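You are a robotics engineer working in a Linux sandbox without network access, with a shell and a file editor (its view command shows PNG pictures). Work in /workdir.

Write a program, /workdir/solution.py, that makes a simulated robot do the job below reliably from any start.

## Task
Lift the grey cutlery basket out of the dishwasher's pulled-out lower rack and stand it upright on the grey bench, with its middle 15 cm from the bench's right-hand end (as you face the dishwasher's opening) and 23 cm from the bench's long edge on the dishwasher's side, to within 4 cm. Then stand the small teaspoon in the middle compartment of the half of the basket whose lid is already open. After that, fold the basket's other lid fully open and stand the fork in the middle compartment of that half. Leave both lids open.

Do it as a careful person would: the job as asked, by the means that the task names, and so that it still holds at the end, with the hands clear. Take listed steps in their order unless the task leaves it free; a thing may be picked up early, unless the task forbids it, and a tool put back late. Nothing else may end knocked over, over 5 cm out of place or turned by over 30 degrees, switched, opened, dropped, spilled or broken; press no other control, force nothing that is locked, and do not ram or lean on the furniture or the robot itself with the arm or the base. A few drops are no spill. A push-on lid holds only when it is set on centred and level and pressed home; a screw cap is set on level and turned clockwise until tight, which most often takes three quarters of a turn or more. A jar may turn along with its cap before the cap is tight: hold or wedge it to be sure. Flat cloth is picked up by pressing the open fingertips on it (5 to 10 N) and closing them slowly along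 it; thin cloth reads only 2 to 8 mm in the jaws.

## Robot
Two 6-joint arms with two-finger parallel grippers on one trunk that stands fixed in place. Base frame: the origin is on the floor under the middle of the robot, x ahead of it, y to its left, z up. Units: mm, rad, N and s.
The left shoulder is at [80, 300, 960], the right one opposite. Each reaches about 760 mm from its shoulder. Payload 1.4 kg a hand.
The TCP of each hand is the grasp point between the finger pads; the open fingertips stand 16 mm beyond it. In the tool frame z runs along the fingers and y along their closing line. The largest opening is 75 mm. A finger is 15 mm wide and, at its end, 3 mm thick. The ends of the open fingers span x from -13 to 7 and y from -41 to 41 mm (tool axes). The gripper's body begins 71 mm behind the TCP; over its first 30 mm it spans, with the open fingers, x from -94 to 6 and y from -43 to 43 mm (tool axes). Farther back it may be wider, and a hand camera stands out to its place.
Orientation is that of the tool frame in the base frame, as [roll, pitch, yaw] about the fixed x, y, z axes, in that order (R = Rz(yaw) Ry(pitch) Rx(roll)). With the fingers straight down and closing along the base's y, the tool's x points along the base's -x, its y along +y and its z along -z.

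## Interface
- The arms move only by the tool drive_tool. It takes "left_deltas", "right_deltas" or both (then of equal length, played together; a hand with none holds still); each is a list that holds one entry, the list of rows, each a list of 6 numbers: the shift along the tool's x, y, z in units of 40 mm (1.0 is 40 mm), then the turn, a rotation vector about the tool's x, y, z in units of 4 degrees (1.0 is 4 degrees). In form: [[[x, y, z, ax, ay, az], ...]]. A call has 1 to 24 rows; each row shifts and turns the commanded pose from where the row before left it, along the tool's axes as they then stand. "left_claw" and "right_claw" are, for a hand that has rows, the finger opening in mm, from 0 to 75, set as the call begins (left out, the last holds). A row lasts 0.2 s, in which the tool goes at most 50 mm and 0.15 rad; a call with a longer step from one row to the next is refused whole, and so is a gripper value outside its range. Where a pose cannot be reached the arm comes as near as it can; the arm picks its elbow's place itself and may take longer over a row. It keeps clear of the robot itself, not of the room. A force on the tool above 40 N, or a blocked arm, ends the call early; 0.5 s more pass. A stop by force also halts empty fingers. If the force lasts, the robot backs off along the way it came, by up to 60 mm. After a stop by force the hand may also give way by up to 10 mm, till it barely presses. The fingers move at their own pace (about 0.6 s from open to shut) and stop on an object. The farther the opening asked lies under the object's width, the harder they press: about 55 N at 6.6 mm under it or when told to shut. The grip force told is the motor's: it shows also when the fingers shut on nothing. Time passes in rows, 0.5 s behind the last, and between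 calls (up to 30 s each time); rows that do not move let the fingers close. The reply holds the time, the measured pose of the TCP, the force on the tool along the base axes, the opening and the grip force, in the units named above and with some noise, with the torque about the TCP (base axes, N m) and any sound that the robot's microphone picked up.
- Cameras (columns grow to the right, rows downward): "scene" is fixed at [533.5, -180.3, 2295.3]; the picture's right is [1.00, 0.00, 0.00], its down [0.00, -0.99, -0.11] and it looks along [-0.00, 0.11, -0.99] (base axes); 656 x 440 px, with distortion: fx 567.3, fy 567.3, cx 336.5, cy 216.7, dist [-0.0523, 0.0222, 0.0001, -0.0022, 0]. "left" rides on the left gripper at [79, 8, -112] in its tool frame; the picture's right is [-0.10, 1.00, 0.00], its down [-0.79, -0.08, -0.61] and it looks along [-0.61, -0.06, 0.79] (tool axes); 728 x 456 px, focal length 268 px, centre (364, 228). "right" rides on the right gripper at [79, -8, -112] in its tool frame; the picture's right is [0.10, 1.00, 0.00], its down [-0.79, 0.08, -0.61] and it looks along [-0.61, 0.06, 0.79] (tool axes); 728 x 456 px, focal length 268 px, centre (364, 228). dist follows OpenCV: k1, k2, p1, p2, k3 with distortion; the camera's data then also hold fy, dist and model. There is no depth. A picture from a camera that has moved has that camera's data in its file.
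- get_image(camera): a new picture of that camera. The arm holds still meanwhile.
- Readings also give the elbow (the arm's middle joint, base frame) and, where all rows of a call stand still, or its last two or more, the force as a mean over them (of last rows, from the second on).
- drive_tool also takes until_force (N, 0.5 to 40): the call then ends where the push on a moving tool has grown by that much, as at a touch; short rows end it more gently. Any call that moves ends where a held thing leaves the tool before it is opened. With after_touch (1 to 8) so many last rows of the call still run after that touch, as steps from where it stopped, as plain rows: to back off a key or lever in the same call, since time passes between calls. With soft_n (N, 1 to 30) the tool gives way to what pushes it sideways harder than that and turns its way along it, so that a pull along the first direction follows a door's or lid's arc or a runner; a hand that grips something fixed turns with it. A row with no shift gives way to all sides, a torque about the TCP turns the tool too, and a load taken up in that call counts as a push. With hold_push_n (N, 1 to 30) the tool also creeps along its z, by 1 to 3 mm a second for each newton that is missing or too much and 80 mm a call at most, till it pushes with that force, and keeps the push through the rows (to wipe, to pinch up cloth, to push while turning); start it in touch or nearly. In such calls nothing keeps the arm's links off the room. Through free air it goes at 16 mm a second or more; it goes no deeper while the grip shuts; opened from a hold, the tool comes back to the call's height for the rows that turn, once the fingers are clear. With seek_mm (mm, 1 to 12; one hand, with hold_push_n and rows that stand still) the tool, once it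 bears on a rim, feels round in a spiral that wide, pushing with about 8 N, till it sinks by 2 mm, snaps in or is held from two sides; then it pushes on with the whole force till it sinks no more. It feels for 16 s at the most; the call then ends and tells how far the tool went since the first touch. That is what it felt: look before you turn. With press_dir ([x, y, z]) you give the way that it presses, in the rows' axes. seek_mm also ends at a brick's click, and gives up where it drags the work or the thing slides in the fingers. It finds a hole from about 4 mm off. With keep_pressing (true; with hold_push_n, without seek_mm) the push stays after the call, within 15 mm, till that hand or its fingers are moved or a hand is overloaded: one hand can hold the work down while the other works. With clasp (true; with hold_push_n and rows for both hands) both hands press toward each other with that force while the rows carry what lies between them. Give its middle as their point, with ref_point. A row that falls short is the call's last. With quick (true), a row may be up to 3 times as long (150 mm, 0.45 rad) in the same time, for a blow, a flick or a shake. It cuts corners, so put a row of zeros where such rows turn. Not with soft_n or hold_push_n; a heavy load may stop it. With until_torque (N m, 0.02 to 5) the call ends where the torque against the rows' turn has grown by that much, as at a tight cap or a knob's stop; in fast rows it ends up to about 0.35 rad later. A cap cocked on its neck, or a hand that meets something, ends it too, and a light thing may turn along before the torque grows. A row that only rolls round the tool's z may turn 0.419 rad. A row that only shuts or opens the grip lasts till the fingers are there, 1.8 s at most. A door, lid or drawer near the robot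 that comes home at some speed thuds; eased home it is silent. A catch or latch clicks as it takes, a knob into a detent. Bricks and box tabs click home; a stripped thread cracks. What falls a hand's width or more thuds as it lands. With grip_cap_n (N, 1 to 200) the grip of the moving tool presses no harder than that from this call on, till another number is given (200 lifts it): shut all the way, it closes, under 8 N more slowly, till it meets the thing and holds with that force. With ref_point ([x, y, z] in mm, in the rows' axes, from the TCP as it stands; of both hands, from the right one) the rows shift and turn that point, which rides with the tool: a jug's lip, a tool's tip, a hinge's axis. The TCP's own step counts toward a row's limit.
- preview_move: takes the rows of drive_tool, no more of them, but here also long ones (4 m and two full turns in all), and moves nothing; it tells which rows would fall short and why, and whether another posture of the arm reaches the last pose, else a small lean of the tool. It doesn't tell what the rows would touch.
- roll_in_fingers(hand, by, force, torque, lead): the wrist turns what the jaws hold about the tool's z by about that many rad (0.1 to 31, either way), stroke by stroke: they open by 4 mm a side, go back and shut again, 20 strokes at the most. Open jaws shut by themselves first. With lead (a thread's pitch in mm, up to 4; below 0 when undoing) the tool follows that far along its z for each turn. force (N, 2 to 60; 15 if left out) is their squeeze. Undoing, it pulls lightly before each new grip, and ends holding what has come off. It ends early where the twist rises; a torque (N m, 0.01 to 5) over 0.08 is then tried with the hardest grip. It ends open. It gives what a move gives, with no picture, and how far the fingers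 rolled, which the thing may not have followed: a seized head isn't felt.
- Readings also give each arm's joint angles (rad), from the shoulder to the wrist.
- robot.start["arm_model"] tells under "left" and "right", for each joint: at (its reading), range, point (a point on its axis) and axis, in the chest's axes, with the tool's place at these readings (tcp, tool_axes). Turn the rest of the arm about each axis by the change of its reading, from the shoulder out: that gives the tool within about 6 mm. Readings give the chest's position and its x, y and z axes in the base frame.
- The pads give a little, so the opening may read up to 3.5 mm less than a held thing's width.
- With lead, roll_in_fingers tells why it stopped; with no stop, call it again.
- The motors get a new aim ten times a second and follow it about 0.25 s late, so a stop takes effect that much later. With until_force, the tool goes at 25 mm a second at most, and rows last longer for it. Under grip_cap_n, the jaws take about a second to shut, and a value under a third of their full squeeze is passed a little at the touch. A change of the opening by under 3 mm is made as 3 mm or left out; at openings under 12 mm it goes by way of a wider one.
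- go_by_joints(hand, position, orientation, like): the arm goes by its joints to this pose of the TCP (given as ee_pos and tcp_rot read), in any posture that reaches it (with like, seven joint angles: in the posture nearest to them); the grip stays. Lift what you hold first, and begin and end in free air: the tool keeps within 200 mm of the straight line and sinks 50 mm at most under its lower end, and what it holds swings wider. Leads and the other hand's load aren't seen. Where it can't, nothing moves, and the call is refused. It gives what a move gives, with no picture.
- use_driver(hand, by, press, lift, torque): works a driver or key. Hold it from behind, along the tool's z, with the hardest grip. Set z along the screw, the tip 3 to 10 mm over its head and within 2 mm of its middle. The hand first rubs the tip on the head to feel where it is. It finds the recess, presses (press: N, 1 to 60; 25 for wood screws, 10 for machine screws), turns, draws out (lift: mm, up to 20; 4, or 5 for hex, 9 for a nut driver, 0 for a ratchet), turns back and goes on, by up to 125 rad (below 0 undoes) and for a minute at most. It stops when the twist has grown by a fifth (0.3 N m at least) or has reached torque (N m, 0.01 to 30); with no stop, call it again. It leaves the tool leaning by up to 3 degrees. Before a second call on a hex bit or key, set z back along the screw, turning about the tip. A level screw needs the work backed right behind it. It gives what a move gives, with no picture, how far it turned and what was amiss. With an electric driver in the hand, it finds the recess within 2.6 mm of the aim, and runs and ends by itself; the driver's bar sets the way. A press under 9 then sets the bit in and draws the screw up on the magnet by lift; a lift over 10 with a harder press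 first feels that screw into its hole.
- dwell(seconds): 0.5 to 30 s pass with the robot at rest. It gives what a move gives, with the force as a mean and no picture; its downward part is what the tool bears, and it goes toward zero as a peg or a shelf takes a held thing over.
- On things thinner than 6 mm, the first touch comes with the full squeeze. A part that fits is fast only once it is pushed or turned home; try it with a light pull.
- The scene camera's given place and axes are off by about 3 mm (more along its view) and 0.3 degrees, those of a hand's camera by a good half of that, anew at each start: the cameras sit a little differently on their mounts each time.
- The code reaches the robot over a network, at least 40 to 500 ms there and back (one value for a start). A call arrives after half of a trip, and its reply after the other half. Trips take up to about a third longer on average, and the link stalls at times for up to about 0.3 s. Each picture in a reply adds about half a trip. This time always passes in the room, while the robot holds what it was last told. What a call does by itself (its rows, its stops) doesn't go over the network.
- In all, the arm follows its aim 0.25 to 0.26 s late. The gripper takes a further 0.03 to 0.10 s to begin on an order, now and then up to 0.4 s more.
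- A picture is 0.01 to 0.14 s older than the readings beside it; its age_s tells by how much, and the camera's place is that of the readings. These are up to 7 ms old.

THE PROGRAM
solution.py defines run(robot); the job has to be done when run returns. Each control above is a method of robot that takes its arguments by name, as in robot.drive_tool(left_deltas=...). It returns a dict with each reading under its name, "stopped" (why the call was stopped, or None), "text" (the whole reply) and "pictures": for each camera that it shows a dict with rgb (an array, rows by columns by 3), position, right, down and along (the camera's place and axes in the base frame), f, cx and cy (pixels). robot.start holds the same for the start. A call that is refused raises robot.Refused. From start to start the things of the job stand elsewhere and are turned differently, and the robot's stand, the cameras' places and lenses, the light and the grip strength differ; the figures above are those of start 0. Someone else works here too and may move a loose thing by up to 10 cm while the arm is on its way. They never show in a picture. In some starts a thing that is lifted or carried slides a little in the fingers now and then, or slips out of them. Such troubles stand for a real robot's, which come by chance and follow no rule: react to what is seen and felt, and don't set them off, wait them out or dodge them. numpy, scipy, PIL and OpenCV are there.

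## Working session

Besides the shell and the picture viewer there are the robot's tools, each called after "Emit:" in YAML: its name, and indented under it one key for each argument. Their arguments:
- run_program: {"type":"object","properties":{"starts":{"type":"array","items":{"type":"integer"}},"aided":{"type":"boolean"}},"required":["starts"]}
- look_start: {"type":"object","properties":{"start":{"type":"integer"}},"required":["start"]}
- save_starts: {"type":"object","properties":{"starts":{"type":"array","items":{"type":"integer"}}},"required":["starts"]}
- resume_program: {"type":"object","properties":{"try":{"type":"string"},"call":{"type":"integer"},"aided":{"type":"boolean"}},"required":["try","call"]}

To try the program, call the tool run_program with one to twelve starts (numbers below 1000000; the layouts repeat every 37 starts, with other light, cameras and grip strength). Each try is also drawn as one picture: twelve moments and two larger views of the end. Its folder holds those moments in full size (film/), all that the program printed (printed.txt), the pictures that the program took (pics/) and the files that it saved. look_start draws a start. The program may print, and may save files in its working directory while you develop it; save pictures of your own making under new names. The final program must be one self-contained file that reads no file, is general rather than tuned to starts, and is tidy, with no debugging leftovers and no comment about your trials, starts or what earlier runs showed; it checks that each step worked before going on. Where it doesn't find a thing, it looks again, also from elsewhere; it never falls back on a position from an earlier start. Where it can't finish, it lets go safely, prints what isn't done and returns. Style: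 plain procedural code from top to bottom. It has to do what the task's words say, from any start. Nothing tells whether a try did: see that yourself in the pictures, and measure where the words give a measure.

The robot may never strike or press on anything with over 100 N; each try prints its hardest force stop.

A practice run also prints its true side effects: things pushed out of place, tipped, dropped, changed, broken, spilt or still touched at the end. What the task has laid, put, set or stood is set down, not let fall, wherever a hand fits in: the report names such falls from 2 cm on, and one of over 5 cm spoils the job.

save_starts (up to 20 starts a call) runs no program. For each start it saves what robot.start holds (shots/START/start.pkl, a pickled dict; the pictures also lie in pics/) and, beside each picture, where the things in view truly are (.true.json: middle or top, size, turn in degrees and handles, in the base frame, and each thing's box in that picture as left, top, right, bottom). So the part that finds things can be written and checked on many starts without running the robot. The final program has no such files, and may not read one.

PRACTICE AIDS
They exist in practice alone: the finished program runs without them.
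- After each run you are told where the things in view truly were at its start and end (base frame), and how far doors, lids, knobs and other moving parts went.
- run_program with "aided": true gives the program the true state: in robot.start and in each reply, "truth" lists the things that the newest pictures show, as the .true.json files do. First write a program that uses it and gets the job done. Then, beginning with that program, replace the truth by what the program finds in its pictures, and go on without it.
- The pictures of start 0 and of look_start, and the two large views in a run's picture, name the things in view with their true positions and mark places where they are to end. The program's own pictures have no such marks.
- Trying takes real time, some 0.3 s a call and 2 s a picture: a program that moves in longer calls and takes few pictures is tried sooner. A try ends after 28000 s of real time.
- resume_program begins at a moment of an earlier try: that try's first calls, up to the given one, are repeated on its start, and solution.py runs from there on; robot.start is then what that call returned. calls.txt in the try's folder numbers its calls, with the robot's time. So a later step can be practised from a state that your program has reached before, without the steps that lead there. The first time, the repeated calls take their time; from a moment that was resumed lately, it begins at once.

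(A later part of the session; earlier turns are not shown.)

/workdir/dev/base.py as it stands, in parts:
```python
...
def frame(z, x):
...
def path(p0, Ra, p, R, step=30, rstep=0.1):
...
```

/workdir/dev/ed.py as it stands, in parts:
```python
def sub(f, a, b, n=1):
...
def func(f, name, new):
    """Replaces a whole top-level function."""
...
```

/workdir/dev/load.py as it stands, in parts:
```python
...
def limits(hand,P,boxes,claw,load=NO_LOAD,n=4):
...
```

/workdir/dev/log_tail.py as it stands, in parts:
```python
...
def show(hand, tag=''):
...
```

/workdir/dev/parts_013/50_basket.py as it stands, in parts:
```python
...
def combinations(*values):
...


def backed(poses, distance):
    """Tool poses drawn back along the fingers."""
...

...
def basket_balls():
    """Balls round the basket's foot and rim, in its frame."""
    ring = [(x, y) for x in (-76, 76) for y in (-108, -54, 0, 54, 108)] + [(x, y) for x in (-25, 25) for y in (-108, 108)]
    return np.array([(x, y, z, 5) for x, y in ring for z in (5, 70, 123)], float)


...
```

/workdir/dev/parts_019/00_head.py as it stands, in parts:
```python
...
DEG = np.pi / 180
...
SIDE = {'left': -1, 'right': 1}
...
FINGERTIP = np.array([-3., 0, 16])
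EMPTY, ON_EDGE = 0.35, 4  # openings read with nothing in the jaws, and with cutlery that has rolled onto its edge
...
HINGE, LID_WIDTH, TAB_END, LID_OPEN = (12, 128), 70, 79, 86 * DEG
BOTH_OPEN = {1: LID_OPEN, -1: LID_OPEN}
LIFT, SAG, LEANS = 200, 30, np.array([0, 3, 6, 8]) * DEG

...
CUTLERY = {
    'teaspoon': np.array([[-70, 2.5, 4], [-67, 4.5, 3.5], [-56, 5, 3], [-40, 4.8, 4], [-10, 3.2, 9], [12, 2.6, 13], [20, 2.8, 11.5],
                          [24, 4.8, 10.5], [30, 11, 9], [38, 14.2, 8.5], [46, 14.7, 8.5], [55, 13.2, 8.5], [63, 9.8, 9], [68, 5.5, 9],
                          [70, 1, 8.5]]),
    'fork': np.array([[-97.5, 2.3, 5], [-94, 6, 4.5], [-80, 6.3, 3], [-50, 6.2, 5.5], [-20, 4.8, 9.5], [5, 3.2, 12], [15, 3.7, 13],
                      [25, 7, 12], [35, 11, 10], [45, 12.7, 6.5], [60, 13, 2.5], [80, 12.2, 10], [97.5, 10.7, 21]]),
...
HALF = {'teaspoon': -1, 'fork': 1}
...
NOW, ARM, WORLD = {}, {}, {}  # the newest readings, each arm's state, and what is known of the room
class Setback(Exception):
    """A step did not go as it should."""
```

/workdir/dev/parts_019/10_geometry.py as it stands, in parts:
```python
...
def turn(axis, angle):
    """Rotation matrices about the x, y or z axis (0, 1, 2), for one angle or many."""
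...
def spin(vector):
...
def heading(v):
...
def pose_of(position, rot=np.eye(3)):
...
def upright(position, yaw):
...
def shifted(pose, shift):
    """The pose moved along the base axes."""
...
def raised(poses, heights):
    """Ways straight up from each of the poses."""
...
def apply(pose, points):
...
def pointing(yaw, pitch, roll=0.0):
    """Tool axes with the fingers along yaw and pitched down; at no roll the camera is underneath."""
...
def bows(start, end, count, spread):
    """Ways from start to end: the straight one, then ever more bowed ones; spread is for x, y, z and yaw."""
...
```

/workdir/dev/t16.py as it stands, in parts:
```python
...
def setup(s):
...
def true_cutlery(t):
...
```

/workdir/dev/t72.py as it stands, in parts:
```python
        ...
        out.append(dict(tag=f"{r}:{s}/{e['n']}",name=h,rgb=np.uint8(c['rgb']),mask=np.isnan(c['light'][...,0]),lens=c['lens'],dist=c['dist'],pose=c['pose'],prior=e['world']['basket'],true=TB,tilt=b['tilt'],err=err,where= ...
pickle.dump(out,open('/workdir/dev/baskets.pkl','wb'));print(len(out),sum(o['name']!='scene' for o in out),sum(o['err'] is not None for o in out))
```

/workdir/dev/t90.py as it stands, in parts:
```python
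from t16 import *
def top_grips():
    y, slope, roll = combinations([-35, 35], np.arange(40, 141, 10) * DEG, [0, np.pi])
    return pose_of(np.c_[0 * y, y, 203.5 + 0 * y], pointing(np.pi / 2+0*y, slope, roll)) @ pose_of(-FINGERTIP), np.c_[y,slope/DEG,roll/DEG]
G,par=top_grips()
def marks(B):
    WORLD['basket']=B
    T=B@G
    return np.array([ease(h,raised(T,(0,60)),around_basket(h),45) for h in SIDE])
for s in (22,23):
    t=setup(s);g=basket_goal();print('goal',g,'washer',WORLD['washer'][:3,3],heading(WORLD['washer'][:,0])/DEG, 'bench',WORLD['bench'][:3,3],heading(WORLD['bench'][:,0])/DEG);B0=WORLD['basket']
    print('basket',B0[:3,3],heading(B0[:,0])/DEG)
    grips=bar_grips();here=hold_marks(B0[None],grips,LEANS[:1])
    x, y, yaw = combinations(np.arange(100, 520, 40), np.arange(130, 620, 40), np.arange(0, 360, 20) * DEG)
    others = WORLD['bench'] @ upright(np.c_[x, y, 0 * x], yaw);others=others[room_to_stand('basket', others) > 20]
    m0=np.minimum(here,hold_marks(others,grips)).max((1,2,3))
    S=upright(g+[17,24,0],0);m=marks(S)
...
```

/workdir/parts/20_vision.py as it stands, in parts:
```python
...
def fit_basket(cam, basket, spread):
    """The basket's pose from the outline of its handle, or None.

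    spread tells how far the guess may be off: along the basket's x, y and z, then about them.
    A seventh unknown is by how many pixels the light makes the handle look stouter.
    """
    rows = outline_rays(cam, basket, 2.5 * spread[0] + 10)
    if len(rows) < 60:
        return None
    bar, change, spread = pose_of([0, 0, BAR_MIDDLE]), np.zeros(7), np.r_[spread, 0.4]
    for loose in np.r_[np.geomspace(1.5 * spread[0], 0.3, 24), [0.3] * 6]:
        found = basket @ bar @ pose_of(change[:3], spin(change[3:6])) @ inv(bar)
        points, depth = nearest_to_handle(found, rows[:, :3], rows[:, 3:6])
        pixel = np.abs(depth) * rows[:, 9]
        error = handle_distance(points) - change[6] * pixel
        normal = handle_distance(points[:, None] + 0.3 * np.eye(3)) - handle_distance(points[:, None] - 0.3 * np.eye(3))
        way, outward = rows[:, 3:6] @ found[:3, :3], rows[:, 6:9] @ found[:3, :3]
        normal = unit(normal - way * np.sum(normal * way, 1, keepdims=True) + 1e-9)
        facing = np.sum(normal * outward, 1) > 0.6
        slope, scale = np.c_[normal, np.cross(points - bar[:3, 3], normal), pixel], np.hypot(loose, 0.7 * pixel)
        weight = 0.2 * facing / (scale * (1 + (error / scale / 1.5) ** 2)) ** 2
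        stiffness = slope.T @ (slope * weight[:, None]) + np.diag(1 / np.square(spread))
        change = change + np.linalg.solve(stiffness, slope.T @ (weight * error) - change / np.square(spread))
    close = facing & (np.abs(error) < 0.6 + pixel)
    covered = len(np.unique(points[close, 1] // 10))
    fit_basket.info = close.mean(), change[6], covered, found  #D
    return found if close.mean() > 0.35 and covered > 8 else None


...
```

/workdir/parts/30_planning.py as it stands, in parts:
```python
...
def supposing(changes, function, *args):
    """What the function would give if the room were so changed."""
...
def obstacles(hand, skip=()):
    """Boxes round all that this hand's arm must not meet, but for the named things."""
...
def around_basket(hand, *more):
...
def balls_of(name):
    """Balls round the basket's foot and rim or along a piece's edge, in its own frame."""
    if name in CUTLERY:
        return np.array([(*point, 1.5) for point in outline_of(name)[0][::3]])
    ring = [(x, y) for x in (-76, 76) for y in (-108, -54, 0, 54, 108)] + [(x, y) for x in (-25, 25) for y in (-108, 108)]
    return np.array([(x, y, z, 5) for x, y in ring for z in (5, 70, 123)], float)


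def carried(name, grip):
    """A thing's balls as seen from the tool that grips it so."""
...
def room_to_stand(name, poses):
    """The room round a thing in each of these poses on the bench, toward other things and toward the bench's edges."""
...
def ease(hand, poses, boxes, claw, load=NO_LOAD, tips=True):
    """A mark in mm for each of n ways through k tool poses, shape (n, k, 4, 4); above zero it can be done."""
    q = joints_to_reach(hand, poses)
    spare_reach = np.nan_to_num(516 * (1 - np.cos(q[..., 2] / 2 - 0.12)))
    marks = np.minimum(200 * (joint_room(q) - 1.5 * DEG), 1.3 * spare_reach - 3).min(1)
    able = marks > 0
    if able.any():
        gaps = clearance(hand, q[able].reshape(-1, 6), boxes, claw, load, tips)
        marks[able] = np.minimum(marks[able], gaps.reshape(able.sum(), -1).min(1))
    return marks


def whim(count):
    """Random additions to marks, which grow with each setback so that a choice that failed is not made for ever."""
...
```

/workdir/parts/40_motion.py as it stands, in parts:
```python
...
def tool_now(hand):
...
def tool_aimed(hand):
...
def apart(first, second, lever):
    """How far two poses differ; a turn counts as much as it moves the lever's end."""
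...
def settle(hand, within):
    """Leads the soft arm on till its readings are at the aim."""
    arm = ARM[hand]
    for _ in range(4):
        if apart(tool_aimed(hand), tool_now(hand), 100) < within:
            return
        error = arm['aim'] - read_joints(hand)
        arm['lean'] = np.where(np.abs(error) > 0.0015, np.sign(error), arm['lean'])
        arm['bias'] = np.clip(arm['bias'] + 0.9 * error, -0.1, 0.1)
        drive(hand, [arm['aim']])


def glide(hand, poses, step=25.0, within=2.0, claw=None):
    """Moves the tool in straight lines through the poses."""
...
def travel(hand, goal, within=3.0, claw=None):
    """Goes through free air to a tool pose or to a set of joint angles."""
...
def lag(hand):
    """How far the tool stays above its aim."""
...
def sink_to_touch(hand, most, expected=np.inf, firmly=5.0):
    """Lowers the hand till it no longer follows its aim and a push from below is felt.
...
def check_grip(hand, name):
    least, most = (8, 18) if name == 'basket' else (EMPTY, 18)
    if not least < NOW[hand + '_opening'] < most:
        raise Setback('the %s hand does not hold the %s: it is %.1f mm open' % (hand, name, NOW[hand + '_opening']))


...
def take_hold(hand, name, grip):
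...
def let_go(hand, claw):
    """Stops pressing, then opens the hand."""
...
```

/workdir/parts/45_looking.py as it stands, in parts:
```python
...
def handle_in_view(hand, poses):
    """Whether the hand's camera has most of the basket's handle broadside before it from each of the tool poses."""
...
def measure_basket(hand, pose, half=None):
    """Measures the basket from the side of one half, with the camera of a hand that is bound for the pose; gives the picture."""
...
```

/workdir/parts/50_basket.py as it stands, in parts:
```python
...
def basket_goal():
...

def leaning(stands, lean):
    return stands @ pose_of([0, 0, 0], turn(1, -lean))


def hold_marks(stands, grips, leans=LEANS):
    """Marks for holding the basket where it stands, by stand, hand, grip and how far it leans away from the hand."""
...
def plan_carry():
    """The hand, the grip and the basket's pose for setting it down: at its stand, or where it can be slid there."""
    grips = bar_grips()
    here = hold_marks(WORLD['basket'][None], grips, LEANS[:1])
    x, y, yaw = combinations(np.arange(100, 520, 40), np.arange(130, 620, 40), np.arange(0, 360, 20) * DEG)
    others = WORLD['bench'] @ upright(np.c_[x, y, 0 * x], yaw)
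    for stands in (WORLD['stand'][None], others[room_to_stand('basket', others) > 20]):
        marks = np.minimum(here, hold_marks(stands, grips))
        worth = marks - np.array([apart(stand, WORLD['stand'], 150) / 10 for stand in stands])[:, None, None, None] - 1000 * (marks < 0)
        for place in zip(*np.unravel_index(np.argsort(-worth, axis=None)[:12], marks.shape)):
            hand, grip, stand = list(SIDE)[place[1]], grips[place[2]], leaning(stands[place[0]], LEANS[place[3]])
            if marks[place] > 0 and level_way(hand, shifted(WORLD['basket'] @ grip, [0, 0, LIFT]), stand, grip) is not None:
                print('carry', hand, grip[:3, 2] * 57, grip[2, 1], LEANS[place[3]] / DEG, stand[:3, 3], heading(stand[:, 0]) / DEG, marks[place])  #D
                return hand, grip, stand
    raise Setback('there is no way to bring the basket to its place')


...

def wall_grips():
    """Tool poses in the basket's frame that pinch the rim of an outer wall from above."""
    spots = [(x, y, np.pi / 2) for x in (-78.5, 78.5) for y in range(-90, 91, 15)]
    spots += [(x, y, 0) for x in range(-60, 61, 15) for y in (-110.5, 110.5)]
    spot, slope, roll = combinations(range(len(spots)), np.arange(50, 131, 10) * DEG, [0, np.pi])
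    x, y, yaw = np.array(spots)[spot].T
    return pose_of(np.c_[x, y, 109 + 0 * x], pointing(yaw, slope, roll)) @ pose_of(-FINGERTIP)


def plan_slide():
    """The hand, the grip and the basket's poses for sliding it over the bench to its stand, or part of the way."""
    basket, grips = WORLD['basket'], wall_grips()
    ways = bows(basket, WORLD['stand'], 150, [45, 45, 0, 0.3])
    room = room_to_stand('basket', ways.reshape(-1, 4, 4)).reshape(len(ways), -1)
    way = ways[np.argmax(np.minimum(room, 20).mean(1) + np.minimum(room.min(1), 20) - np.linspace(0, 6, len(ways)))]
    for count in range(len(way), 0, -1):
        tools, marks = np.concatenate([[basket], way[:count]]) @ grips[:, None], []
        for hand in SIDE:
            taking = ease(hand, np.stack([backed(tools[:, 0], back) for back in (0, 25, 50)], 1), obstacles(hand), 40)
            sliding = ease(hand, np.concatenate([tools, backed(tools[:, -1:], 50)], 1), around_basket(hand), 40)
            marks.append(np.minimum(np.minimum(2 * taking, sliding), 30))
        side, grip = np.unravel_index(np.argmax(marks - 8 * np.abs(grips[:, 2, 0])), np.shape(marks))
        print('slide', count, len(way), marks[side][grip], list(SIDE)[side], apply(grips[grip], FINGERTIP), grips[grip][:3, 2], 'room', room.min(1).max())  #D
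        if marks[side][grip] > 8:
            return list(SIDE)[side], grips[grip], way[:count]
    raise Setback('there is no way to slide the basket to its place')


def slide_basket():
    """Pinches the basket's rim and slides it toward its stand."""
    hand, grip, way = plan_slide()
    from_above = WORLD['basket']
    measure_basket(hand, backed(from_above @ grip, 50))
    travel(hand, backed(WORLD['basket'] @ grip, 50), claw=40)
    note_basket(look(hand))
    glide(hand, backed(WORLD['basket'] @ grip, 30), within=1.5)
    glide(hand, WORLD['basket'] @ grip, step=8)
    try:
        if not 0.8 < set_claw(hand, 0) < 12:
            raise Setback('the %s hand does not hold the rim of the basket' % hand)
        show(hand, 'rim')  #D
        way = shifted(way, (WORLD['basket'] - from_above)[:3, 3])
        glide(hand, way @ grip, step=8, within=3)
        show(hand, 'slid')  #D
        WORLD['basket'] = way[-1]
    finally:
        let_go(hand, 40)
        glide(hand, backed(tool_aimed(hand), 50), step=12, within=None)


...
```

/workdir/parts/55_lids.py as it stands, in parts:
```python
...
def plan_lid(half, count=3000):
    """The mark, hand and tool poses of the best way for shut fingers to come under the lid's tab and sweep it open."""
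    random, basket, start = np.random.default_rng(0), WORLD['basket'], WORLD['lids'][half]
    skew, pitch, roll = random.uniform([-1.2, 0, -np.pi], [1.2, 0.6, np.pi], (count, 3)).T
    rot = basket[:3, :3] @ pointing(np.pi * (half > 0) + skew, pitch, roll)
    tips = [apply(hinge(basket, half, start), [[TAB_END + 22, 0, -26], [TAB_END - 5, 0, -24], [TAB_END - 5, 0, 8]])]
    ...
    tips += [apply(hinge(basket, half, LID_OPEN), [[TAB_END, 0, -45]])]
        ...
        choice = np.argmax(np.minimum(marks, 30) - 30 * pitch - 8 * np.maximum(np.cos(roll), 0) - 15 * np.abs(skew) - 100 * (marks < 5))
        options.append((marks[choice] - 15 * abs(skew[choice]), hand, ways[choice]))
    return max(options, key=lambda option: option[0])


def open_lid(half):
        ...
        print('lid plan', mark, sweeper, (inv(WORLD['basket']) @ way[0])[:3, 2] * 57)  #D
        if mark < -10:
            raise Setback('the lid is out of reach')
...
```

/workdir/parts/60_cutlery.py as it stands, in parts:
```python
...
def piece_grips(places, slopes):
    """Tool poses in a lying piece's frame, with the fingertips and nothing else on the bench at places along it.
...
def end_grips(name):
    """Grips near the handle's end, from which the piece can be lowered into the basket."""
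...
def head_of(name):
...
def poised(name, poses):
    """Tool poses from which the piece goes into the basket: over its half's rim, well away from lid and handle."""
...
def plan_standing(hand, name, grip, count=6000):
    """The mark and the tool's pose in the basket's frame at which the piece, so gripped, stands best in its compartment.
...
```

View /workdir/runs/023_start22/film.png

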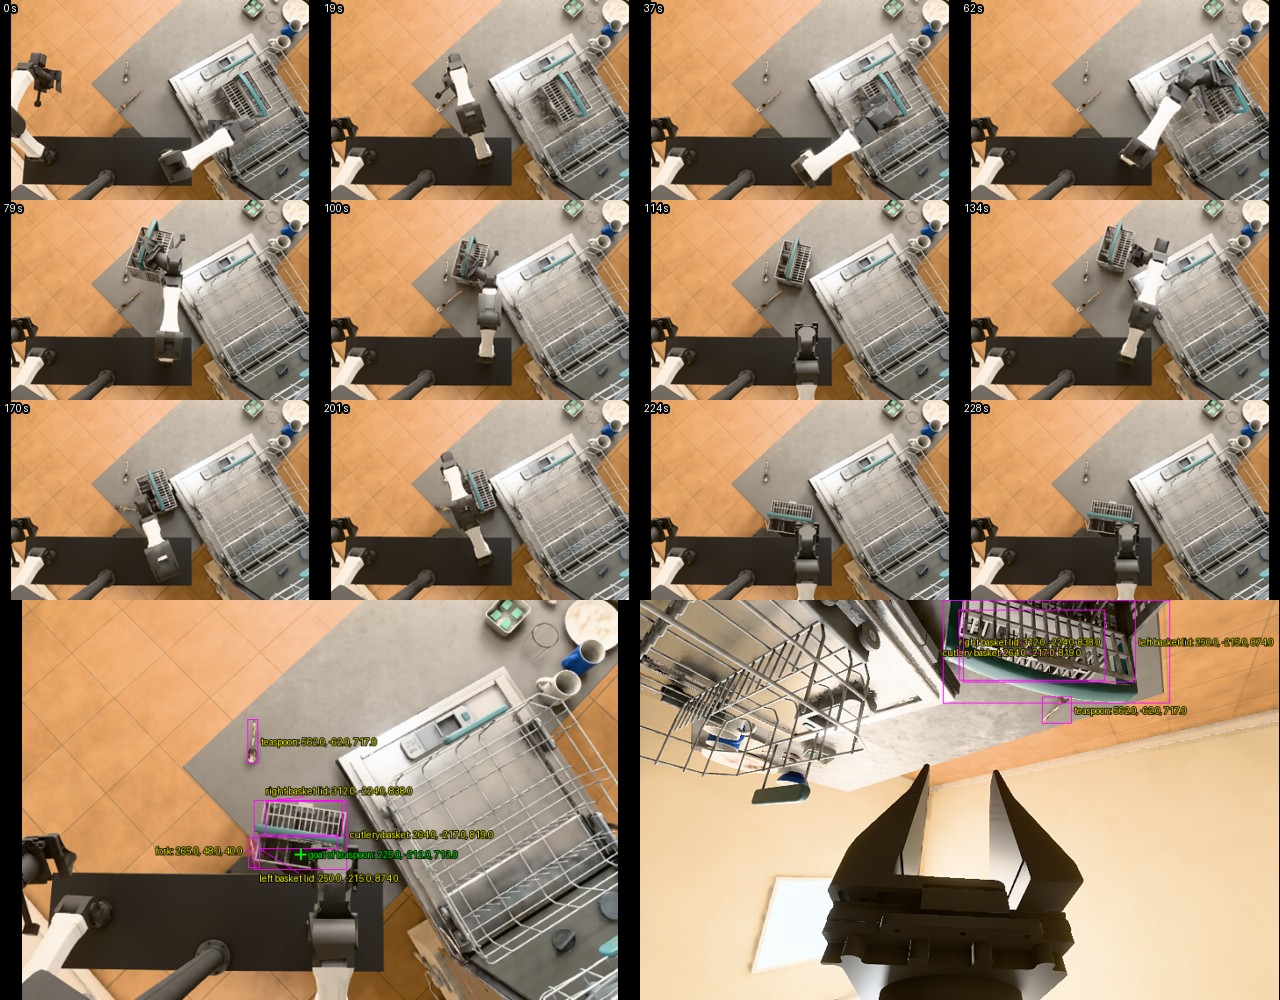

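```bash
cd /workdir; cp -r parts parts_v23; cat > /tmp/e1.py <<'E'
import sys;sys.path.insert(0,'/workdir/dev')
from ed import *
sub('00',"LIFT, SAG, LEANS = 200, 30, np.array([0, 3, 6, 8]) * DEG","LIFT, HOP, SAG, LEANS = 200, 45, 30, np.array([0, 3, 6, 8]) * DEG")
sub('30','''    """Balls round the basket's foot and rim or along a piece's edge, in its own frame."""''','''    """Balls on the basket's walls and floor or along a piece's edge, in its own frame."""''')
sub('30','''    return np.array([(x, y, z, 5) for x, y in ring for z in (5, 70, 123)], float)''','''    floor = [(x, y, 5, 5) for x in (-25, 25) for y in (-54, 0, 54)]
    return np.array([(x, y, z, 5) for x, y in ring for z in (5, 70, 123)] + floor, float)''')
sub('30',"    able = marks > 0\n    if able.any():","    able = marks > -5\n    if able.any():")
sub('20',"close.mean() > 0.35 and covered > 8","close.mean() > 0.35 and covered > 13")
sub('40',"least, most = (8, 18) if name == 'basket' else (EMPTY, 18)","least, most = (8, 26) if name == 'basket' else (EMPTY, 18)")
sub('40','''    """Leads the soft arm on till its readings are at the aim."""''','''    """Leads the soft arm on till its readings are at the aim, unless it presses on something."""''')
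sub('40',"        if apart(tool_aimed(hand), tool_now(hand), 100) < within:","        if apart(tool_aimed(hand), tool_now(hand), 100) < within or norm(NOW[hand + '_force']) > 22:")
func('50','wall_grips','')
func('50','plan_slide','''
def plan_shift():
    """The hand, the top grip and the basket's poses for bringing it low over the bench to its stand, or part of the way."""
    basket, grips = WORLD['basket'], top_grips()
    ways = bows(basket, WORLD['stand'], 500, [70, 70, 0, 0.4])
    room = room_to_stand('basket', shifted(ways, [0, 0, HOP]).reshape(-1, 4, 4)).reshape(len(ways), -1)
    way = ways[np.argmax(np.minimum(room, 20).mean(1) + np.minimum(room.min(1), 20) - np.linspace(0, 6, len(ways)))]
    for count in np.flatnonzero(room_to_stand('basket', way) > -3)[::-1] + 1:
        stops = np.concatenate([raised(basket, (0, HOP)), shifted(way[:count], [0, 0, HOP]), way[count - 1:count]])
        marks = top_marks(stops).min(0)
        side, grip = np.unravel_index(np.argmax(marks + whim(marks.shape)), marks.shape)
        print('shift', count, len(way), marks[side][grip], list(SIDE)[side], apply(grips[grip], FINGERTIP), grips[grip][:3, 2], 'room', room.min(1).max())  #D
        if marks[side, grip] > 3:
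            return list(SIDE)[side], grips[grip], way[:count]
    raise Setback('there is no way to bring the basket to its place')
''')
func('50','slide_basket','''
def shift_basket():
    """Takes the basket by its handle from above and brings it toward its stand."""
    hand, grip, way = plan_shift()
    from_above = WORLD['basket']
    measure_basket(hand, backed(from_above @ grip, 45))
    way = shifted(way, (WORLD['basket'] - from_above)[:3, 3])
    travel(hand, backed(WORLD['basket'] @ grip, 50), claw=50)
    glide(hand, backed(WORLD['basket'] @ grip, 28), step=12, within=1.5)
    glide(hand, WORLD['basket'] @ grip, step=8, within=None)
    show(hand, 'at bar')  #D
    if lag(hand) > 7:
        raise Setback('the %s hand does not come round the handle' % hand)
    take_hold(hand, 'basket', grip)
    show(hand, 'holds')  #D
    glide(hand, shifted(tool_aimed(hand), [0, 0, HOP]), step=8)
    show(hand, 'hop')  #D
    for part in np.array_split(shifted(way, [0, 0, HOP]), 1 + len(way) // 6):
        glide(hand, part @ grip, step=12, within=None)
        show(hand, 'carried')  #D
        if apart(tool_aimed(hand), tool_now(hand), 100) > 20:
            raise Setback('the basket meets something on its way')
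        settle(hand, 3)
    check_grip(hand, 'basket')
    glide(hand, shifted(way[-1] @ grip, [0, 0, 15]), step=8, within=None)
    sink_to_touch(hand, 60, firmly=1.5)
    show(hand, 'touch')  #D
    WORLD['basket'] = way[-1]
    let_go(hand, 45)
    glide(hand, backed(tool_aimed(hand), 50), step=12, within=None)
''')
sub('50','''def leaning(''','''def top_grips():
    """Tool poses in the basket's frame that pinch the sides of the bar from above, beside the lids' tabs."""
    y, slope, roll = combinations([-35, 35], np.arange(50, 131, 10) * DEG, [0, np.pi])
    return pose_of(np.c_[0 * y, y, 203 + 0 * y], pointing(np.pi / 2, slope, roll)) @ pose_of(-FINGERTIP)


def top_marks(stands):
    """Marks for holding the basket from above, by stand, hand and grip."""
    poses = (stands[:, None] @ top_grips()).reshape(-1, 4, 4)
    ways = np.stack([poses, backed(poses, 50)], 1)
    marks = np.stack([ease(hand, ways, around_basket(hand), 50).reshape(len(stands), -1) for hand in SIDE], 1)
    return np.minimum(marks, 30) - 15 * np.abs(top_grips()[:, 1, 2])


def leaning(''')
sub('50','''at its stand, or where it can be slid there."""''','''at its stand, or where it can be taken on from above."""''')
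sub('50','''    for stands in (WORLD['stand'][None], others[room_to_stand('basket', others) > 20]):
        marks = np.minimum(here, hold_marks(stands, grips))
''','''    others = others[room_to_stand('basket', others) > 20]
    for stands in (WORLD['stand'][None], others[top_marks(others).max((1, 2)) > 12]):
        marks = np.minimum(np.minimum(here, hold_marks(stands, grips)), room_to_stand('basket', stands)[:, None, None, None] + 20)
''')
sub('50',"            slide_basket()","            shift_basket()")
sub('55',"options.append((marks[choice] - 15 * abs(skew[choice]), hand, ways[choice]))","options.append((marks[choice] - 15 * abs(skew[choice]) - 100 * (marks[choice] < 0), hand, ways[choice]))")
sub('55',"        if mark < -10:","        if mark < -20:")
E
python3 /tmp/e1.py; cat dev/x_slide.py; sed -n 1,200p parts/50_basket.py | grep -n "def plan_carry" 
```

```text
_plan_carry = plan_carry
def plan_carry():
    r = np.random.default_rng(int(abs(WORLD['basket'][0, 3]) * 100))
    for _ in range(200):
        a = r.uniform(0, 2 * np.pi)
        s = shifted(WORLD['stand'] @ upright([0, 0, 0], r.uniform(-.35, .35)), r.uniform(55, 95) * np.array([np.cos(a), np.sin(a), 0]))
        if room_to_stand('basket', s[None])[0] > 15: break
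    print('TEST stand', s[:3, 3], heading(s[:, 0]) / DEG)
    return supposing({'stand': s}, _plan_carry)
def stand_piece(name): pass
def open_lid(half): pass
def check_the_end(): pass
def make_room(name): pass
81:def plan_carry():
```

```bash
cd /workdir; export OMP_NUM_THREADS=1 OPENBLAS_NUM_THREADS=1; cat > /tmp/e2.py <<'E'
import sys;sys.path.insert(0,'/workdir/dev')
from ed import *
sub('50',"        marks = np.minimum(np.minimum(here, hold_marks(stands, grips)), room_to_stand('basket', stands)[:, None, None, None] + 20)\n",
"        marks = np.minimum(here, hold_marks(stands, grips)) - 100 * (room_to_stand('basket', stands) < 0)[:, None, None, None]\n")
E
python3 /tmp/e2.py
cat > dev/t91.py <<'E'
from t16 import *
for s in map(int,sys.argv[1:]):
    t=setup(s);true_cutlery(t);t0=time.time();print('== start',s,basket_goal(),{n:p[:2,3] for n,p in WORLD['lying'].items()})
    stands,room=supposing({'lying':{}},stands_at_goal)
    for S,r in zip(stands,room):
        if r>-2:
            sh={'basket':S,'lying':{}};op={'basket':S,'lids':BOTH_OPEN,'lying':{}}
            print(round(heading(S[:,0])/DEG),(S[:3,3]-basket_goal())[:2],'room %.1f'%r,'lid %.1f %s'%supposing(sh,plan_lid,1)[:2],[[round(supposing(op, plan_standing, hand, name, end_grips(name)[0], 2000)[0],1) for hand in SIDE] for name in CUTLERY])
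    WORLD['stand']=supposing({'lying':{}},plan_stand)
    hand,grip,stand=plan_carry();print(time.time()-t0)
    WORLD['basket']=upright(stand[:3,3],heading(stand[:,0]));plan_shift();print(time.time()-t0)
E
python3 dev/t91.py 22 23
```

```text
== start 22 [ 242.5 -304.9  710. ] {'teaspoon': array([562., -62.]), 'fork': array([373., -83.])}
-10 [22. 22.] room 4.2 lid -123.5 left [[np.float64(-6.6), np.float64(-4.4)], [np.float64(0.8), np.float64(2.2)]]
0 [10. 22.] room 9.1 lid -10.8 left [[np.float64(-10.1), np.float64(-4.4)], [np.float64(4.7), np.float64(-1.1)]]
10 [22. 18.] room 3.6 lid 1.6 left [[np.float64(-12.5), np.float64(-1.2)], [np.float64(7.9), np.float64(-1.1)]]
170 [22. 22.] room 4.2 lid -106.5 right [[np.float64(-5.4), np.float64(-1.9)], [np.float64(-0.9), np.float64(0.1)]]
-180 [10. 22.] room 9.1 lid -108.5 right [[np.float64(0.2), np.float64(-7.2)], [np.float64(-9.6), np.float64(-22.5)]]
-170 [22. 18.] room 3.6 lid -109.7 right [[np.float64(1.5), np.float64(-5.8)], [np.float64(-10.1), np.float64(-28.4)]]
stand [ 264.5 -286.9  710. ] 10.200000000000003 worth -2.954254150390625 3.5525665283203125 10
carry right [-53.6  19.5   0. ] -1.0 6.0 [ 588.7 -225.9  710. ] -104.79999999999998 21.176760975983488
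7.214066743850708
shift 26 26 -53.99322367547538 right [  0.  35. 203.] [ 0.   0.6 -0.8] room 3.5525665283203125
shift 25 26 -34.63483682640768 right [  0.  35. 203.] [ 0.   0.6 -0.8] room 3.5525665283203125
shift 24 26 -12.150815286814773 right [  0.  35. 203.] [ 0.   0.6 -0.8] room 3.5525665283203125
shift 23 26 12.57346511534642 right [  0.  35. 203.] [ 0.   0.6 -0.8] room 3.5525665283203125
7.514416933059692
== start 23 [ 229.7 -304.4  710. ] {'teaspoon': array([ 547., -156.]), 'fork': array([419.,  12.])}
0 [18. 26.] room 4.5 lid -7.5 left [[np.float64(-12.4), np.float64(-4.4)], [np.float64(4.8), np.float64(-1.1)]]
10 [30. 22.] room -1.4 lid 2.1 left [[np.float64(-12.5), np.float64(-1.2)], [np.float64(7.9), np.float64(-1.1)]]
-180 [18. 26.] room 4.5 lid -109.0 right [[np.float64(0.2), np.float64(-7.2)], [np.float64(-6.5), np.float64(-40.0)]]
-170 [30. 22.] room -1.4 lid -108.8 right [[np.float64(1.5), np.float64(-5.8)], [np.float64(-9.6), np.float64(-32.5)]]
stand [ 259.7 -282.4  710. ] 10.100000000000009 worth -2.954254150390625 -1.4425805705718602 4
carry right [-43.7 -36.6   0. ] -1.0 8.0 [ 350.  -226.8  710. ] 114.9 17.25703243411342
4.049825429916382
shift 23 23 1.013624795588898 right [  0. -35. 203.] [-0.  -0.2 -1. ] room -1.0908050537109375
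shift 22 23 2.1514878980393295 right [  0. -35. 203.] [-0.  -0.2 -1. ] room -1.0908050537109375
shift 21 23 3.156950584019315 right [  0. -35. 203.] [-0.  -0.2 -1. ] room -1.0908050537109375
4.312627077102661
```

```bash
cd /workdir; export OMP_NUM_THREADS=1 OPENBLAS_NUM_THREADS=1; cat > dev/t92.py <<'E'
from t16 import *
def best(hand,name,grip,zmax=17):
    R=np.random.default_rng(0);boxes,load=obstacles(hand,skip=('bench',)),carried(name,grip)
    def poses(p):
        rot=spin(np.c_[p[:,:2],0*p[:,0]])@turn(2,p[:,2])@turn(1,np.pi/2)
        foot=np.c_[HALF[name]*p[:,3].clip(44,58),p[:,4].clip(-10,10),p[:,5].clip(7,zmax)]
        return WORLD['basket']@pose_of(foot-rot@head_of(name),rot)@grip
    p=np.c_[R.normal(size=(6000,2))*.2,R.uniform(-np.pi,np.pi,6000),R.uniform(44,58,6000),R.uniform(-10,10,6000),R.uniform(7,zmax,6000)]
    m=ease(hand,poses(p)[:,None],boxes,24,load)
    for it in range(6):
        k=np.argsort(-m)[:12];p=np.repeat(p[k],40,0);p[np.arange(len(p))%40>0]+=R.normal(size=(468,6))*[.04,.04,.08,2,2,2]*.8**it
        P=poses(p);m=ease(hand,np.concatenate([raised(P,(0,25,50,85,125)),poised(name,P[:,None])],1),boxes,24,load)
    k=m.argmax();return m[k],P[k],p[k]
for s in map(int,sys.argv[1:]):
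  t=setup(s);G=basket_goal()
  for yaw,dx,dy in ((0,20,24),(8,26,22)):
    S=upright(G+[dx,dy,0],yaw*DEG);WORLD['basket']=S;WORLD['lids']={1:0,-1:LID_OPEN};WORLD['standing']={}
    print('start',s,'yaw',yaw,'room %.1f'%room_to_stand('basket',S[None])[0])
    for h in SIDE:
        for g in piece_grips([-48,-58],[48,56,64,74]):
            m,P,p=best(h,'teaspoon',g)
            if m>0: print('   spoon',h,round(np.arcsin(-g[2,2])/DEG),round(apply(g,FINGERTIP)[0]),'u' if g[2,0]<0 else '','%.1f'%m,(inv(S)@P)[:3,3],(inv(S)@P)[:3,2]*57,p[:2]*57,handle_in_view(h,poised('teaspoon',P[None])),limits(h,P,obstacles(h,skip=('bench',)),24,carried('teaspoon',g),2))
E
python3 dev/t92.py 23
```

```text
start 23 yaw 0 room 2.0
   spoon left 56 -58  1.2 [-54.1  50.3 142.3] [  2.7 -54.5 -16.4] [-17.2  -1.1] [False] 1 hand[-32.  34. -73.  12.]~box[20. 13. 79.] | 1 hand[-20.  35. -55.   2.]~box[ 70. 198.   6.] joints 38
   spoon left 64 -58  0.6 [-55.1  46.8 143.5] [  2.1 -55.5 -12.6] [-13.1  -0.3] [False] 1 hand[  5. -29. -35.   2.]~box[242. 864.  63.] | 1 hand[-45.  35. -55.   2.]~box[ 70. 198.   6.] joints 31
   spoon right 56 -48  4.7 [-50.8  25.4 137.5] [ 15.7  31.8 -44.6] [-19.4  -1.7] [False] 5 hand[  5.  26. -25.   2.]~box[242. 864.  63.] | 5 hand[-46. -26. -25.   2.]~box[ 70. 198.   6.] joints 11
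   spoon right 48 -58 u 0.6 [-40.1  44.4 145.9] [ 16.1  15.4 -52.5] [-24.7   8.8] [False] 1 hand[-46. -26. -25.   2.]~box[242. 864.  63.] | 1 load~box[162.  85.  90.] joints 6
   spoon right 56 -58  7.5 [-53.4  25.8 148.5] [ 22.   31.3 -42.2] [-16.3  -0.7] [False] 8 hand[-46. -26. -25.   2.]~box[ 70. 198.   6.] | 8 load~box[162.  85.  90.] joints 9
   spoon right 64 -58  2.4 [-52.2  34.7 142.3] [ 16.9  33.9 -42.6] [-23.3   2.1] [False] 2 hand[  87.    0. -114.   22.]~box[242. 864.  63.] | 3 load~box[162.  85.  90.] joints 10
start 23 yaw 8 room -1.6
   spoon right 56 -48  5.6 [-54.9 -23.2 137.3] [ 25.1 -25.1 -44.6] [19.2  4.3] [ True] 6 hand[  5. -20.  -5.   2.]~box[  5. 226. 128.] | 6 hand[  87.    0. -114.   22.]~box[242. 864.  63.] joints 7
   spoon right 48 -58 u 1.4 [-41.3 -43.7 144. ] [ 17.6 -15.4 -52. ] [24.3  8. ] [False] 1 load~box[162.  85.  90.] | 2 hand[-57.  29. -35.   2.]~box[242. 864.  63.] joints 6
   spoon right 56 -58  9.7 [-56.6 -23.1 147.7] [ 24.9 -28.1 -42.9] [17.9  0.5] [ True] 10 hand[  87.    0. -114.   22.]~box[242. 864.  63.] | 10 hand[  5. -17.   5.   2.]~box[  5. 226. 128.] joints 9
   spoon right 64 -58  3.0 [-50.8 -34.1 142.1] [ 17.  -33.6 -42.8] [23.4  2.8] [False] 3 hand[  87.    0. -114.   22.]~box[242. 864.  63.] | 3 load~box[162.  85.  90.] joints 12
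```

```bash
cd /workdir; export OMP_NUM_THREADS=1 OPENBLAS_NUM_THREADS=1; cat > dev/new_standing.py <<'E'
def plan_standing2(hand, name, grip, rounds=4):
    random = np.random.default_rng(0)
    boxes, load = obstacles(hand, skip=('bench',)), carried(name, grip)
    low, high = np.array([[-0.35, -0.35, -3.5, 44, -10, 7], [0.35, 0.35, 3.5, 58, 10, 17]])
    tries = random.uniform(low, high, (2500, 6))
    for scatter in [None, *np.geomspace(0.08, 0.03, rounds)]:
        if scatter:
            tries = np.clip(np.repeat(tries[np.argsort(-worth)[:8]], 12, 0) + random.normal(size=(96, 6)) * (np.arange(96) % 12 > 0)[:, None] * scatter * [0.7, 0.7, 2, 30, 40, 25], low, high)
        rot = spin(tries[:, :3] * [1, 1, 0]) @ turn(2, tries[:, 2]) @ turn(1, np.pi / 2)
        poses = WORLD['basket'] @ pose_of(tries[:, 3:] * [HALF[name], 1, 1] - rot @ head_of(name), rot) @ grip
        ways = np.concatenate([raised(poses, range(0, 126, 25)), poised(name, poses[:, None])], 1) if scatter else poses[:, None]
        marks = ease(hand, ways, boxes, 24, load) - 5 * ~handle_in_view(hand, poised(name, poses)) - 3 * (grip[2, 0] < 0)
        worth = marks - 0.2 * tries[:, 5] - 10 * np.square(tries[:, :2]).sum(1)
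    return marks[worth.argmax()], inv(WORLD['basket']) @ poses[worth.argmax()]
E
cat > dev/t93.py <<'E'
from t16 import *
exec(open('dev/new_standing.py').read())
def desc(name,g,r):
    m,P=r;T=P@inv(g);ax=T[:3,0];return '%5.1f lean %s foot %s yaw %4.0f view %d'%(m,-ax[:2]*57,apply(T,head_of(name)),heading(P[:,2])/DEG,handle_in_view(h,poised(name,(WORLD['basket']@P)[None]))[0])
for s in map(int,sys.argv[1:]):
    t=setup(s)
    S=supposing({'lying':{}},plan_stand);WORLD['basket']=S
    for name in CUTLERY:
        WORLD['lids']={1:LID_OPEN*(name=='fork'),-1:LID_OPEN};WORLD['standing']={'teaspoon':-1} if name=='fork' else {}
        for h in SIDE:
            for g in end_grips(name):
                t0=time.time();a=plan_standing(h,name,g,12000);t1=time.time();b=plan_standing2(h,name,g);t2=time.time()
                if max(a[0],b[0])>(4 if s%37 not in (22,23) else -3): print(name[:4],h[0],round(np.arcsin(-g[2,2])/DEG),round(apply(g,FINGERTIP)[0]),'u' if g[2,0]<0 else ' ',desc(name,g,a),'|',desc(name,g,b),'%.2f %.2f'%(t1-t0,t2-t1))
E
python3 dev/t93.py 0 5 23
```

```text
stand [332.4 -33.  710. ] -104.9 worth 21.57952880859375 21.57952880859375 5
teas l 56 -48    11.6 lean [1.5 5.2] foot [-44.7  -2.   11.2] yaw  -10 view 1 |  11.6 lean [ 6.8 -4.5] foot [-55.1   2.    7.1] yaw    5 view 1 0.46 0.19
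teas l 64 -48    11.5 lean [ 2.1 -5.9] foot [-48.9   2.   15.5] yaw   14 view 1 |  11.9 lean [ 4.6 -1.7] foot [-52.1   1.   15.1] yaw    8 view 1 0.59 0.21
teas l 74 -48     8.3 lean [ 7.1 -5.4] foot [-54.4   5.2  16.1] yaw    6 view 1 |  11.1 lean [7.4 1.5] foot [-56.    0.2  17. ] yaw    4 view 1 0.53 0.20
fork l 56 -72     6.3 lean [ 5.5 -0.2] foot [44.4 -9.4 11. ] yaw   88 view 0 |   9.1 lean [2.9 2.8] foot [ 48.7 -10.   11. ] yaw  106 view 0 0.79 0.26
fork l 48 -72 u   3.4 lean [ 5.4 -4.8] foot [46.9 -2.2  9.6] yaw  108 view 0 |   5.8 lean [ 1.7 -7.1] foot [50.8 -3.9  8.4] yaw  109 view 0 0.26 0.16
fork l 64 -72     3.6 lean [ 1.4 11.3] foot [52.4 -9.8  7.9] yaw  106 view 0 |   7.0 lean [4.4 7.1] foot [ 48.3 -10.   11.2] yaw  102 view 0 0.56 0.22
fork l 56 -56     5.4 lean [2.1 3.7] foot [50.3 -6.9 14.3] yaw  108 view 0 |   6.9 lean [3.1 7.5] foot [ 49.6 -10.    9.4] yaw  104 view 0 0.77 0.24
fork l 48 -56 u   2.7 lean [2.1 3.7] foot [50.3 -6.9 14.3] yaw  108 view 0 |   5.0 lean [ 3.5 -3.2] foot [49.3 -4.9 13.8] yaw  107 view 0 0.34 0.16
fork l 64 -56     3.6 lean [ 1.4 11.3] foot [52.4 -9.8  7.9] yaw  106 view 0 |   5.0 lean [3.1 9.1] foot [51.7 -9.5 10.4] yaw  104 view 0 0.64 0.22
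fork r 56 -72    12.8 lean [ 3.2 -2.7] foot [50.   1.3  8.1] yaw  178 view 1 |  13.3 lean [10.3 -0. ] foot [46.2 -0.3  7. ] yaw  178 view 1 0.75 0.27
fork r 56 -72 u   8.3 lean [ 6.4 -1. ] foot [49.6  2.3  8.6] yaw -168 view 1 |  10.2 lean [5.4 2.5] foot [54.4  1.9  7.5] yaw -165 view 1 0.61 0.20
fork r 48 -72 u   8.3 lean [ 6.4 -1. ] foot [49.6  2.3  8.6] yaw -169 view 1 |  10.2 lean [1.3 1.9] foot [56.9  2.9  7. ] yaw -165 view 1 0.72 0.22
fork r 64 -72    10.5 lean [-1.3 -1.4] foot [56.9 -0.4  7.1] yaw  171 view 1 |  12.6 lean [-0.9 -6.4] foot [58.   0.3  7. ] yaw  160 view 1 0.71 0.21
fork r 64 -72 u   3.2 lean [ 1.7 -0.3] foot [57.5  5.3  8.7] yaw -163 view 0 |   4.6 lean [7.  0.3] foot [53.5  3.7  7.3] yaw -166 view 0 0.55 0.19
fork r 74 -72     7.8 lean [ 3.2 -2.7] foot [50.   1.3  8.1] yaw  179 view 0 |   8.2 lean [ 2.1 -3.4] foot [51.3  1.7  7. ] yaw  177 view 0 0.78 0.23
fork r 74 -72 u   3.2 lean [ 1.7 -0.3] foot [57.5  5.3  8.7] yaw -163 view 0 |   4.6 lean [7.1 1.6] foot [52.5  3.8  8.6] yaw -163 view 0 0.44 0.16
fork r 56 -56    12.8 lean [ 3.2 -2.7] foot [50.   1.3  8.1] yaw  178 view 1 |  13.5 lean [ 9.6 -1.6] foot [47.3  1.9  7.4] yaw -179 view 1 1.00 0.24
fork r 56 -56 u   8.3 lean [ 6.4 -1. ] foot [49.6  2.3  8.6] yaw -168 view 1 |   9.4 lean [6.5 0.7] foot [58.   3.9  7. ] yaw -166 view 1 0.57 0.18
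fork r 48 -56 u   9.0 lean [7.7 2.1] foot [55.8  2.9  8.8] yaw -161 view 1 |   9.6 lean [ 5.5 -0.4] foot [55.2  3.7  7. ] yaw -167 view 1 0.62 0.19
fork r 64 -56    12.8 lean [ 3.2 -2.7] foot [50.   1.3  8.1] yaw  179 view 1 |  13.5 lean [10.6 -0. ] foot [45.9  1.8  7.2] yaw -175 view 1 0.73 0.22
fork r 64 -56 u   3.2 lean [ 1.7 -0.3] foot [57.5  5.3  8.7] yaw -163 view 0 |   7.6 lean [5.7 7.6] foot [55.2 -4.   8.7] yaw -164 view 1 0.48 0.16
fork r 74 -56    11.8 lean [-1.3 -1.4] foot [56.9 -0.4  7.1] yaw  172 view 1 |  13.2 lean [-0.8 -1.1] foot [56.5  0.4  7. ] yaw  180 view 1 0.61 0.19
stand [330.4 -72.5 710. ] -105.0 worth 24.182373046875 24.182373046875 6
teas l 56 -48    11.6 lean [1.5 5.2] foot [-44.7  -2.   11.2] yaw  -10 view 1 |  11.6 lean [ 6.8 -4.5] foot [-55.1   2.    7.1] yaw    5 view 1 0.84 0.25
teas l 64 -48    11.5 lean [7.3 1.8] foot [-57.7   0.   15.4] yaw  -15 view 1 |  12.0 lean [ 3. -3.] foot [-49.3   1.4  15.3] yaw    6 view 1 1.07 0.22
teas l 74 -48     8.2 lean [7.3 1.8] foot [-57.7   0.   15.4] yaw  -14 view 1 |  11.1 lean [7.4 1.5] foot [-56.    0.2  17. ] yaw    4 view 1 0.79 0.22
fork l 56 -72     6.3 lean [ 5.5 -0.2] foot [44.4 -9.4 11. ] yaw   88 view 0 |   4.6 lean [ 4.2 -2.2] foot [47.3  0.1 14.1] yaw   91 view 0 1.09 0.27
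fork r 56 -72    12.8 lean [ 3.2 -2.7] foot [50.   1.3  8.1] yaw  178 view 1 |  13.1 lean [2.9 1.4] foot [56.   1.9  8.8] yaw -168 view 1 0.91 0.26
fork r 56 -72 u   9.6 lean [ 0.6 -0.3] foot [57.3  2.   9.9] yaw -171 view 1 |  10.5 lean [12.1 -0.5] foot [44.   1.6  7. ] yaw -176 view 1 0.65 0.21
fork r 48 -72 u   9.6 lean [ 0.6 -0.3] foot [57.3  2.   9.9] yaw -171 view 1 |  10.4 lean [4.7 2. ] foot [52.4  2.5  7.5] yaw -166 view 1 0.73 0.24
fork r 64 -72    11.5 lean [3.4 4.5] foot [56.1 -4.1  7.1] yaw -177 view 1 |  12.8 lean [ 0.7 -5.4] foot [55.7  1.7  8.1] yaw  169 view 1 0.77 0.24
fork r 64 -72 u   4.6 lean [ 0.6 -0.3] foot [57.3  2.   9.9] yaw -171 view 0 |  10.1 lean [3.  1.1] foot [58.   0.6  7. ] yaw -174 view 1 0.56 0.19
fork r 74 -72     7.8 lean [ 3.2 -2.7] foot [50.   1.3  8.1] yaw  179 view 0 |   8.1 lean [8.6 1.7] foot [47.7 -0.8  7. ] yaw -179 view 0 0.61 0.20
fork r 74 -72 u   3.2 lean [ 2.2 -3.9] foot [53.9  5.1  7.2] yaw -169 view 0 |   5.1 lean [7.3 0.2] foot [50.3  2.6  8.9] yaw -170 view 0 0.37 0.14
fork r 56 -56    12.8 lean [ 3.2 -2.7] foot [50.   1.3  8.1] yaw  178 view 1 |  13.3 lean [ 7.1 -0.4] foot [50.1 -0.   7.1] yaw  180 view 1 0.83 0.24
fork r 56 -56 u   9.6 lean [ 0.6 -0.3] foot [57.3  2.   9.9] yaw -171 view 1 |  10.2 lean [11.   3.4] foot [48.3 -0.7  7. ] yaw -172 view 1 0.66 0.24
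fork r 48 -56 u   9.6 lean [ 0.6 -0.3] foot [57.3  2.   9.9] yaw -171 view 1 |  10.2 lean [11.   3.4] foot [48.3 -0.7  7. ] yaw -172 view 1 0.73 0.22
fork r 64 -56    12.8 lean [ 3.2 -2.7] foot [50.   1.3  8.1] yaw  179 view 1 |  13.5 lean [ 0.4 -0.8] foot [57.9  1.7  7.5] yaw -177 view 1 0.74 0.23
fork r 64 -56 u   9.6 lean [ 0.6 -0.3] foot [57.3  2.   9.9] yaw -171 view 1 |  10.5 lean [3.6 1.3] foot [56.7  1.8  9.6] yaw -171 view 1 0.55 0.17
fork r 74 -56    11.8 lean [-1.3 -1.4] foot [56.9 -0.4  7.1] yaw  172 view 1 |  13.5 lean [ 0.7 -1.1] foot [58.  -0.4  7.6] yaw  176 view 1 0.55 0.19
fork r 74 -56 u   1.8 lean [3.4 0.8] foot [57.4 -0.4 13.6] yaw -168 view 0 |   4.6 lean [ 6.4 -1.3] foot [58.   2.5 11.8] yaw -172 view 0 0.39 0.15
stand [ 259.7 -282.4  710. ] 10.100000000000009 worth -2.954254150390625 -1.4425805705718602 4
teas r 56 -48     0.5 lean [  0.7 -17.6] foot [-51.8   8.5  14.5] yaw  -66 view 1 |   4.3 lean [  1.6 -19.4] foot [-51.2   6.2  16.3] yaw  -53 view 1 0.30 0.17
fork l 56 -72     8.8 lean [-0.4 12.1] foot [57.8  3.2  8. ] yaw -121 view 1 |  10.6 lean [ 0.7 16.3] foot [54.5 -4.3  9.8] yaw -126 view 1 0.32 0.16
fork l 56 -72 u  -1.0 lean [ 1.6 16.4] foot [56.3  3.5 12.3] yaw -134 view 1 |   1.9 lean [ 0.9 18.3] foot [58.  -3.9  8. ] yaw -133 view 1 0.05 0.09
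fork l 48 -72 u  -2.7 lean [-1.5 16.8] foot [50.2 -6.9 14. ] yaw -128 view 1 |   3.7 lean [-0.6 15.4] foot [55.6  0.7 11.6] yaw -129 view 1 0.05 0.07
fork l 64 -72     7.8 lean [ 1.9 10.4] foot [52.1  3.7  8. ] yaw -118 view 0 |   9.0 lean [4.2 9.3] foot [50.6  2.7  7.4] yaw -115 view 0 0.39 0.19
fork l 74 -72     7.8 lean [ 1.9 10.4] foot [52.1  3.7  8. ] yaw -118 view 0 |   9.5 lean [4.4 7.1] foot [52.   5.9  7. ] yaw -124 view 0 0.38 0.19
fork l 56 -56    12.8 lean [ 1.9 10.4] foot [52.1  3.7  8. ] yaw -117 view 1 |  13.9 lean [ 3.2 11.8] foot [51.2  0.6  8. ] yaw -114 view 1 0.28 0.16
fork l 56 -56 u  -2.2 lean [ 1.6 16.4] foot [56.3  3.5 12.3] yaw -134 view 1 |  -2.2 lean [-1.9 14.8] foot [54.2  5.7 10.6] yaw -132 view 1 0.05 0.09
fork l 48 -56 u  -3.5 lean [-1.5 16.8] foot [50.2 -6.9 14. ] yaw -128 view 1 |   2.9 lean [-0.2 17. ] foot [56.5 -2.9 12.8] yaw -130 view 1 0.05 0.08
fork l 64 -56    12.8 lean [ 1.9 10.4] foot [52.1  3.7  8. ] yaw -118 view 1 |  13.2 lean [ 1.6 10.4] foot [53.1  1.4  7.2] yaw -125 view 1 0.34 0.17
fork l 74 -56     7.8 lean [ 1.9 10.4] foot [52.1  3.7  8. ] yaw -118 view 0 |   9.1 lean [3.6 9.9] foot [51.1  3.3  7.2] yaw -115 view 0 0.40 0.18
fork r 56 -72     1.0 lean [ 4.9 -3.1] foot [47.4  5.8 16.1] yaw    4 view 0 |   1.9 lean [ 6.1 -2.9] foot [44.   1.1 14.7] yaw    2 view 0 0.57 0.27
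fork r 64 -72    -4.1 lean [7.1 2.2] foot [46.1 -5.5 15.8] yaw   -6 view 0 |  -1.9 lean [8.1 1.3] foot [44.  -8.6 16.8] yaw  -11 view 0 0.43 0.18
fork r 56 -56    -2.2 lean [  5.3 -14.3] foot [46.5  6.4 10.7] yaw  -88 view 0 |   0.9 lean [  7.  -13.2] foot [46.3  9.6  7.8] yaw  -87 view 0 0.69 0.21
fork r 64 -56    -2.7 lean [  5.7 -13.5] foot [50.7  4.2 15.7] yaw  -85 view 0 |  -2.6 lean [  8.9 -13.9] foot [44.   8.2  7. ] yaw  -86 view 0 0.58 0.18
```

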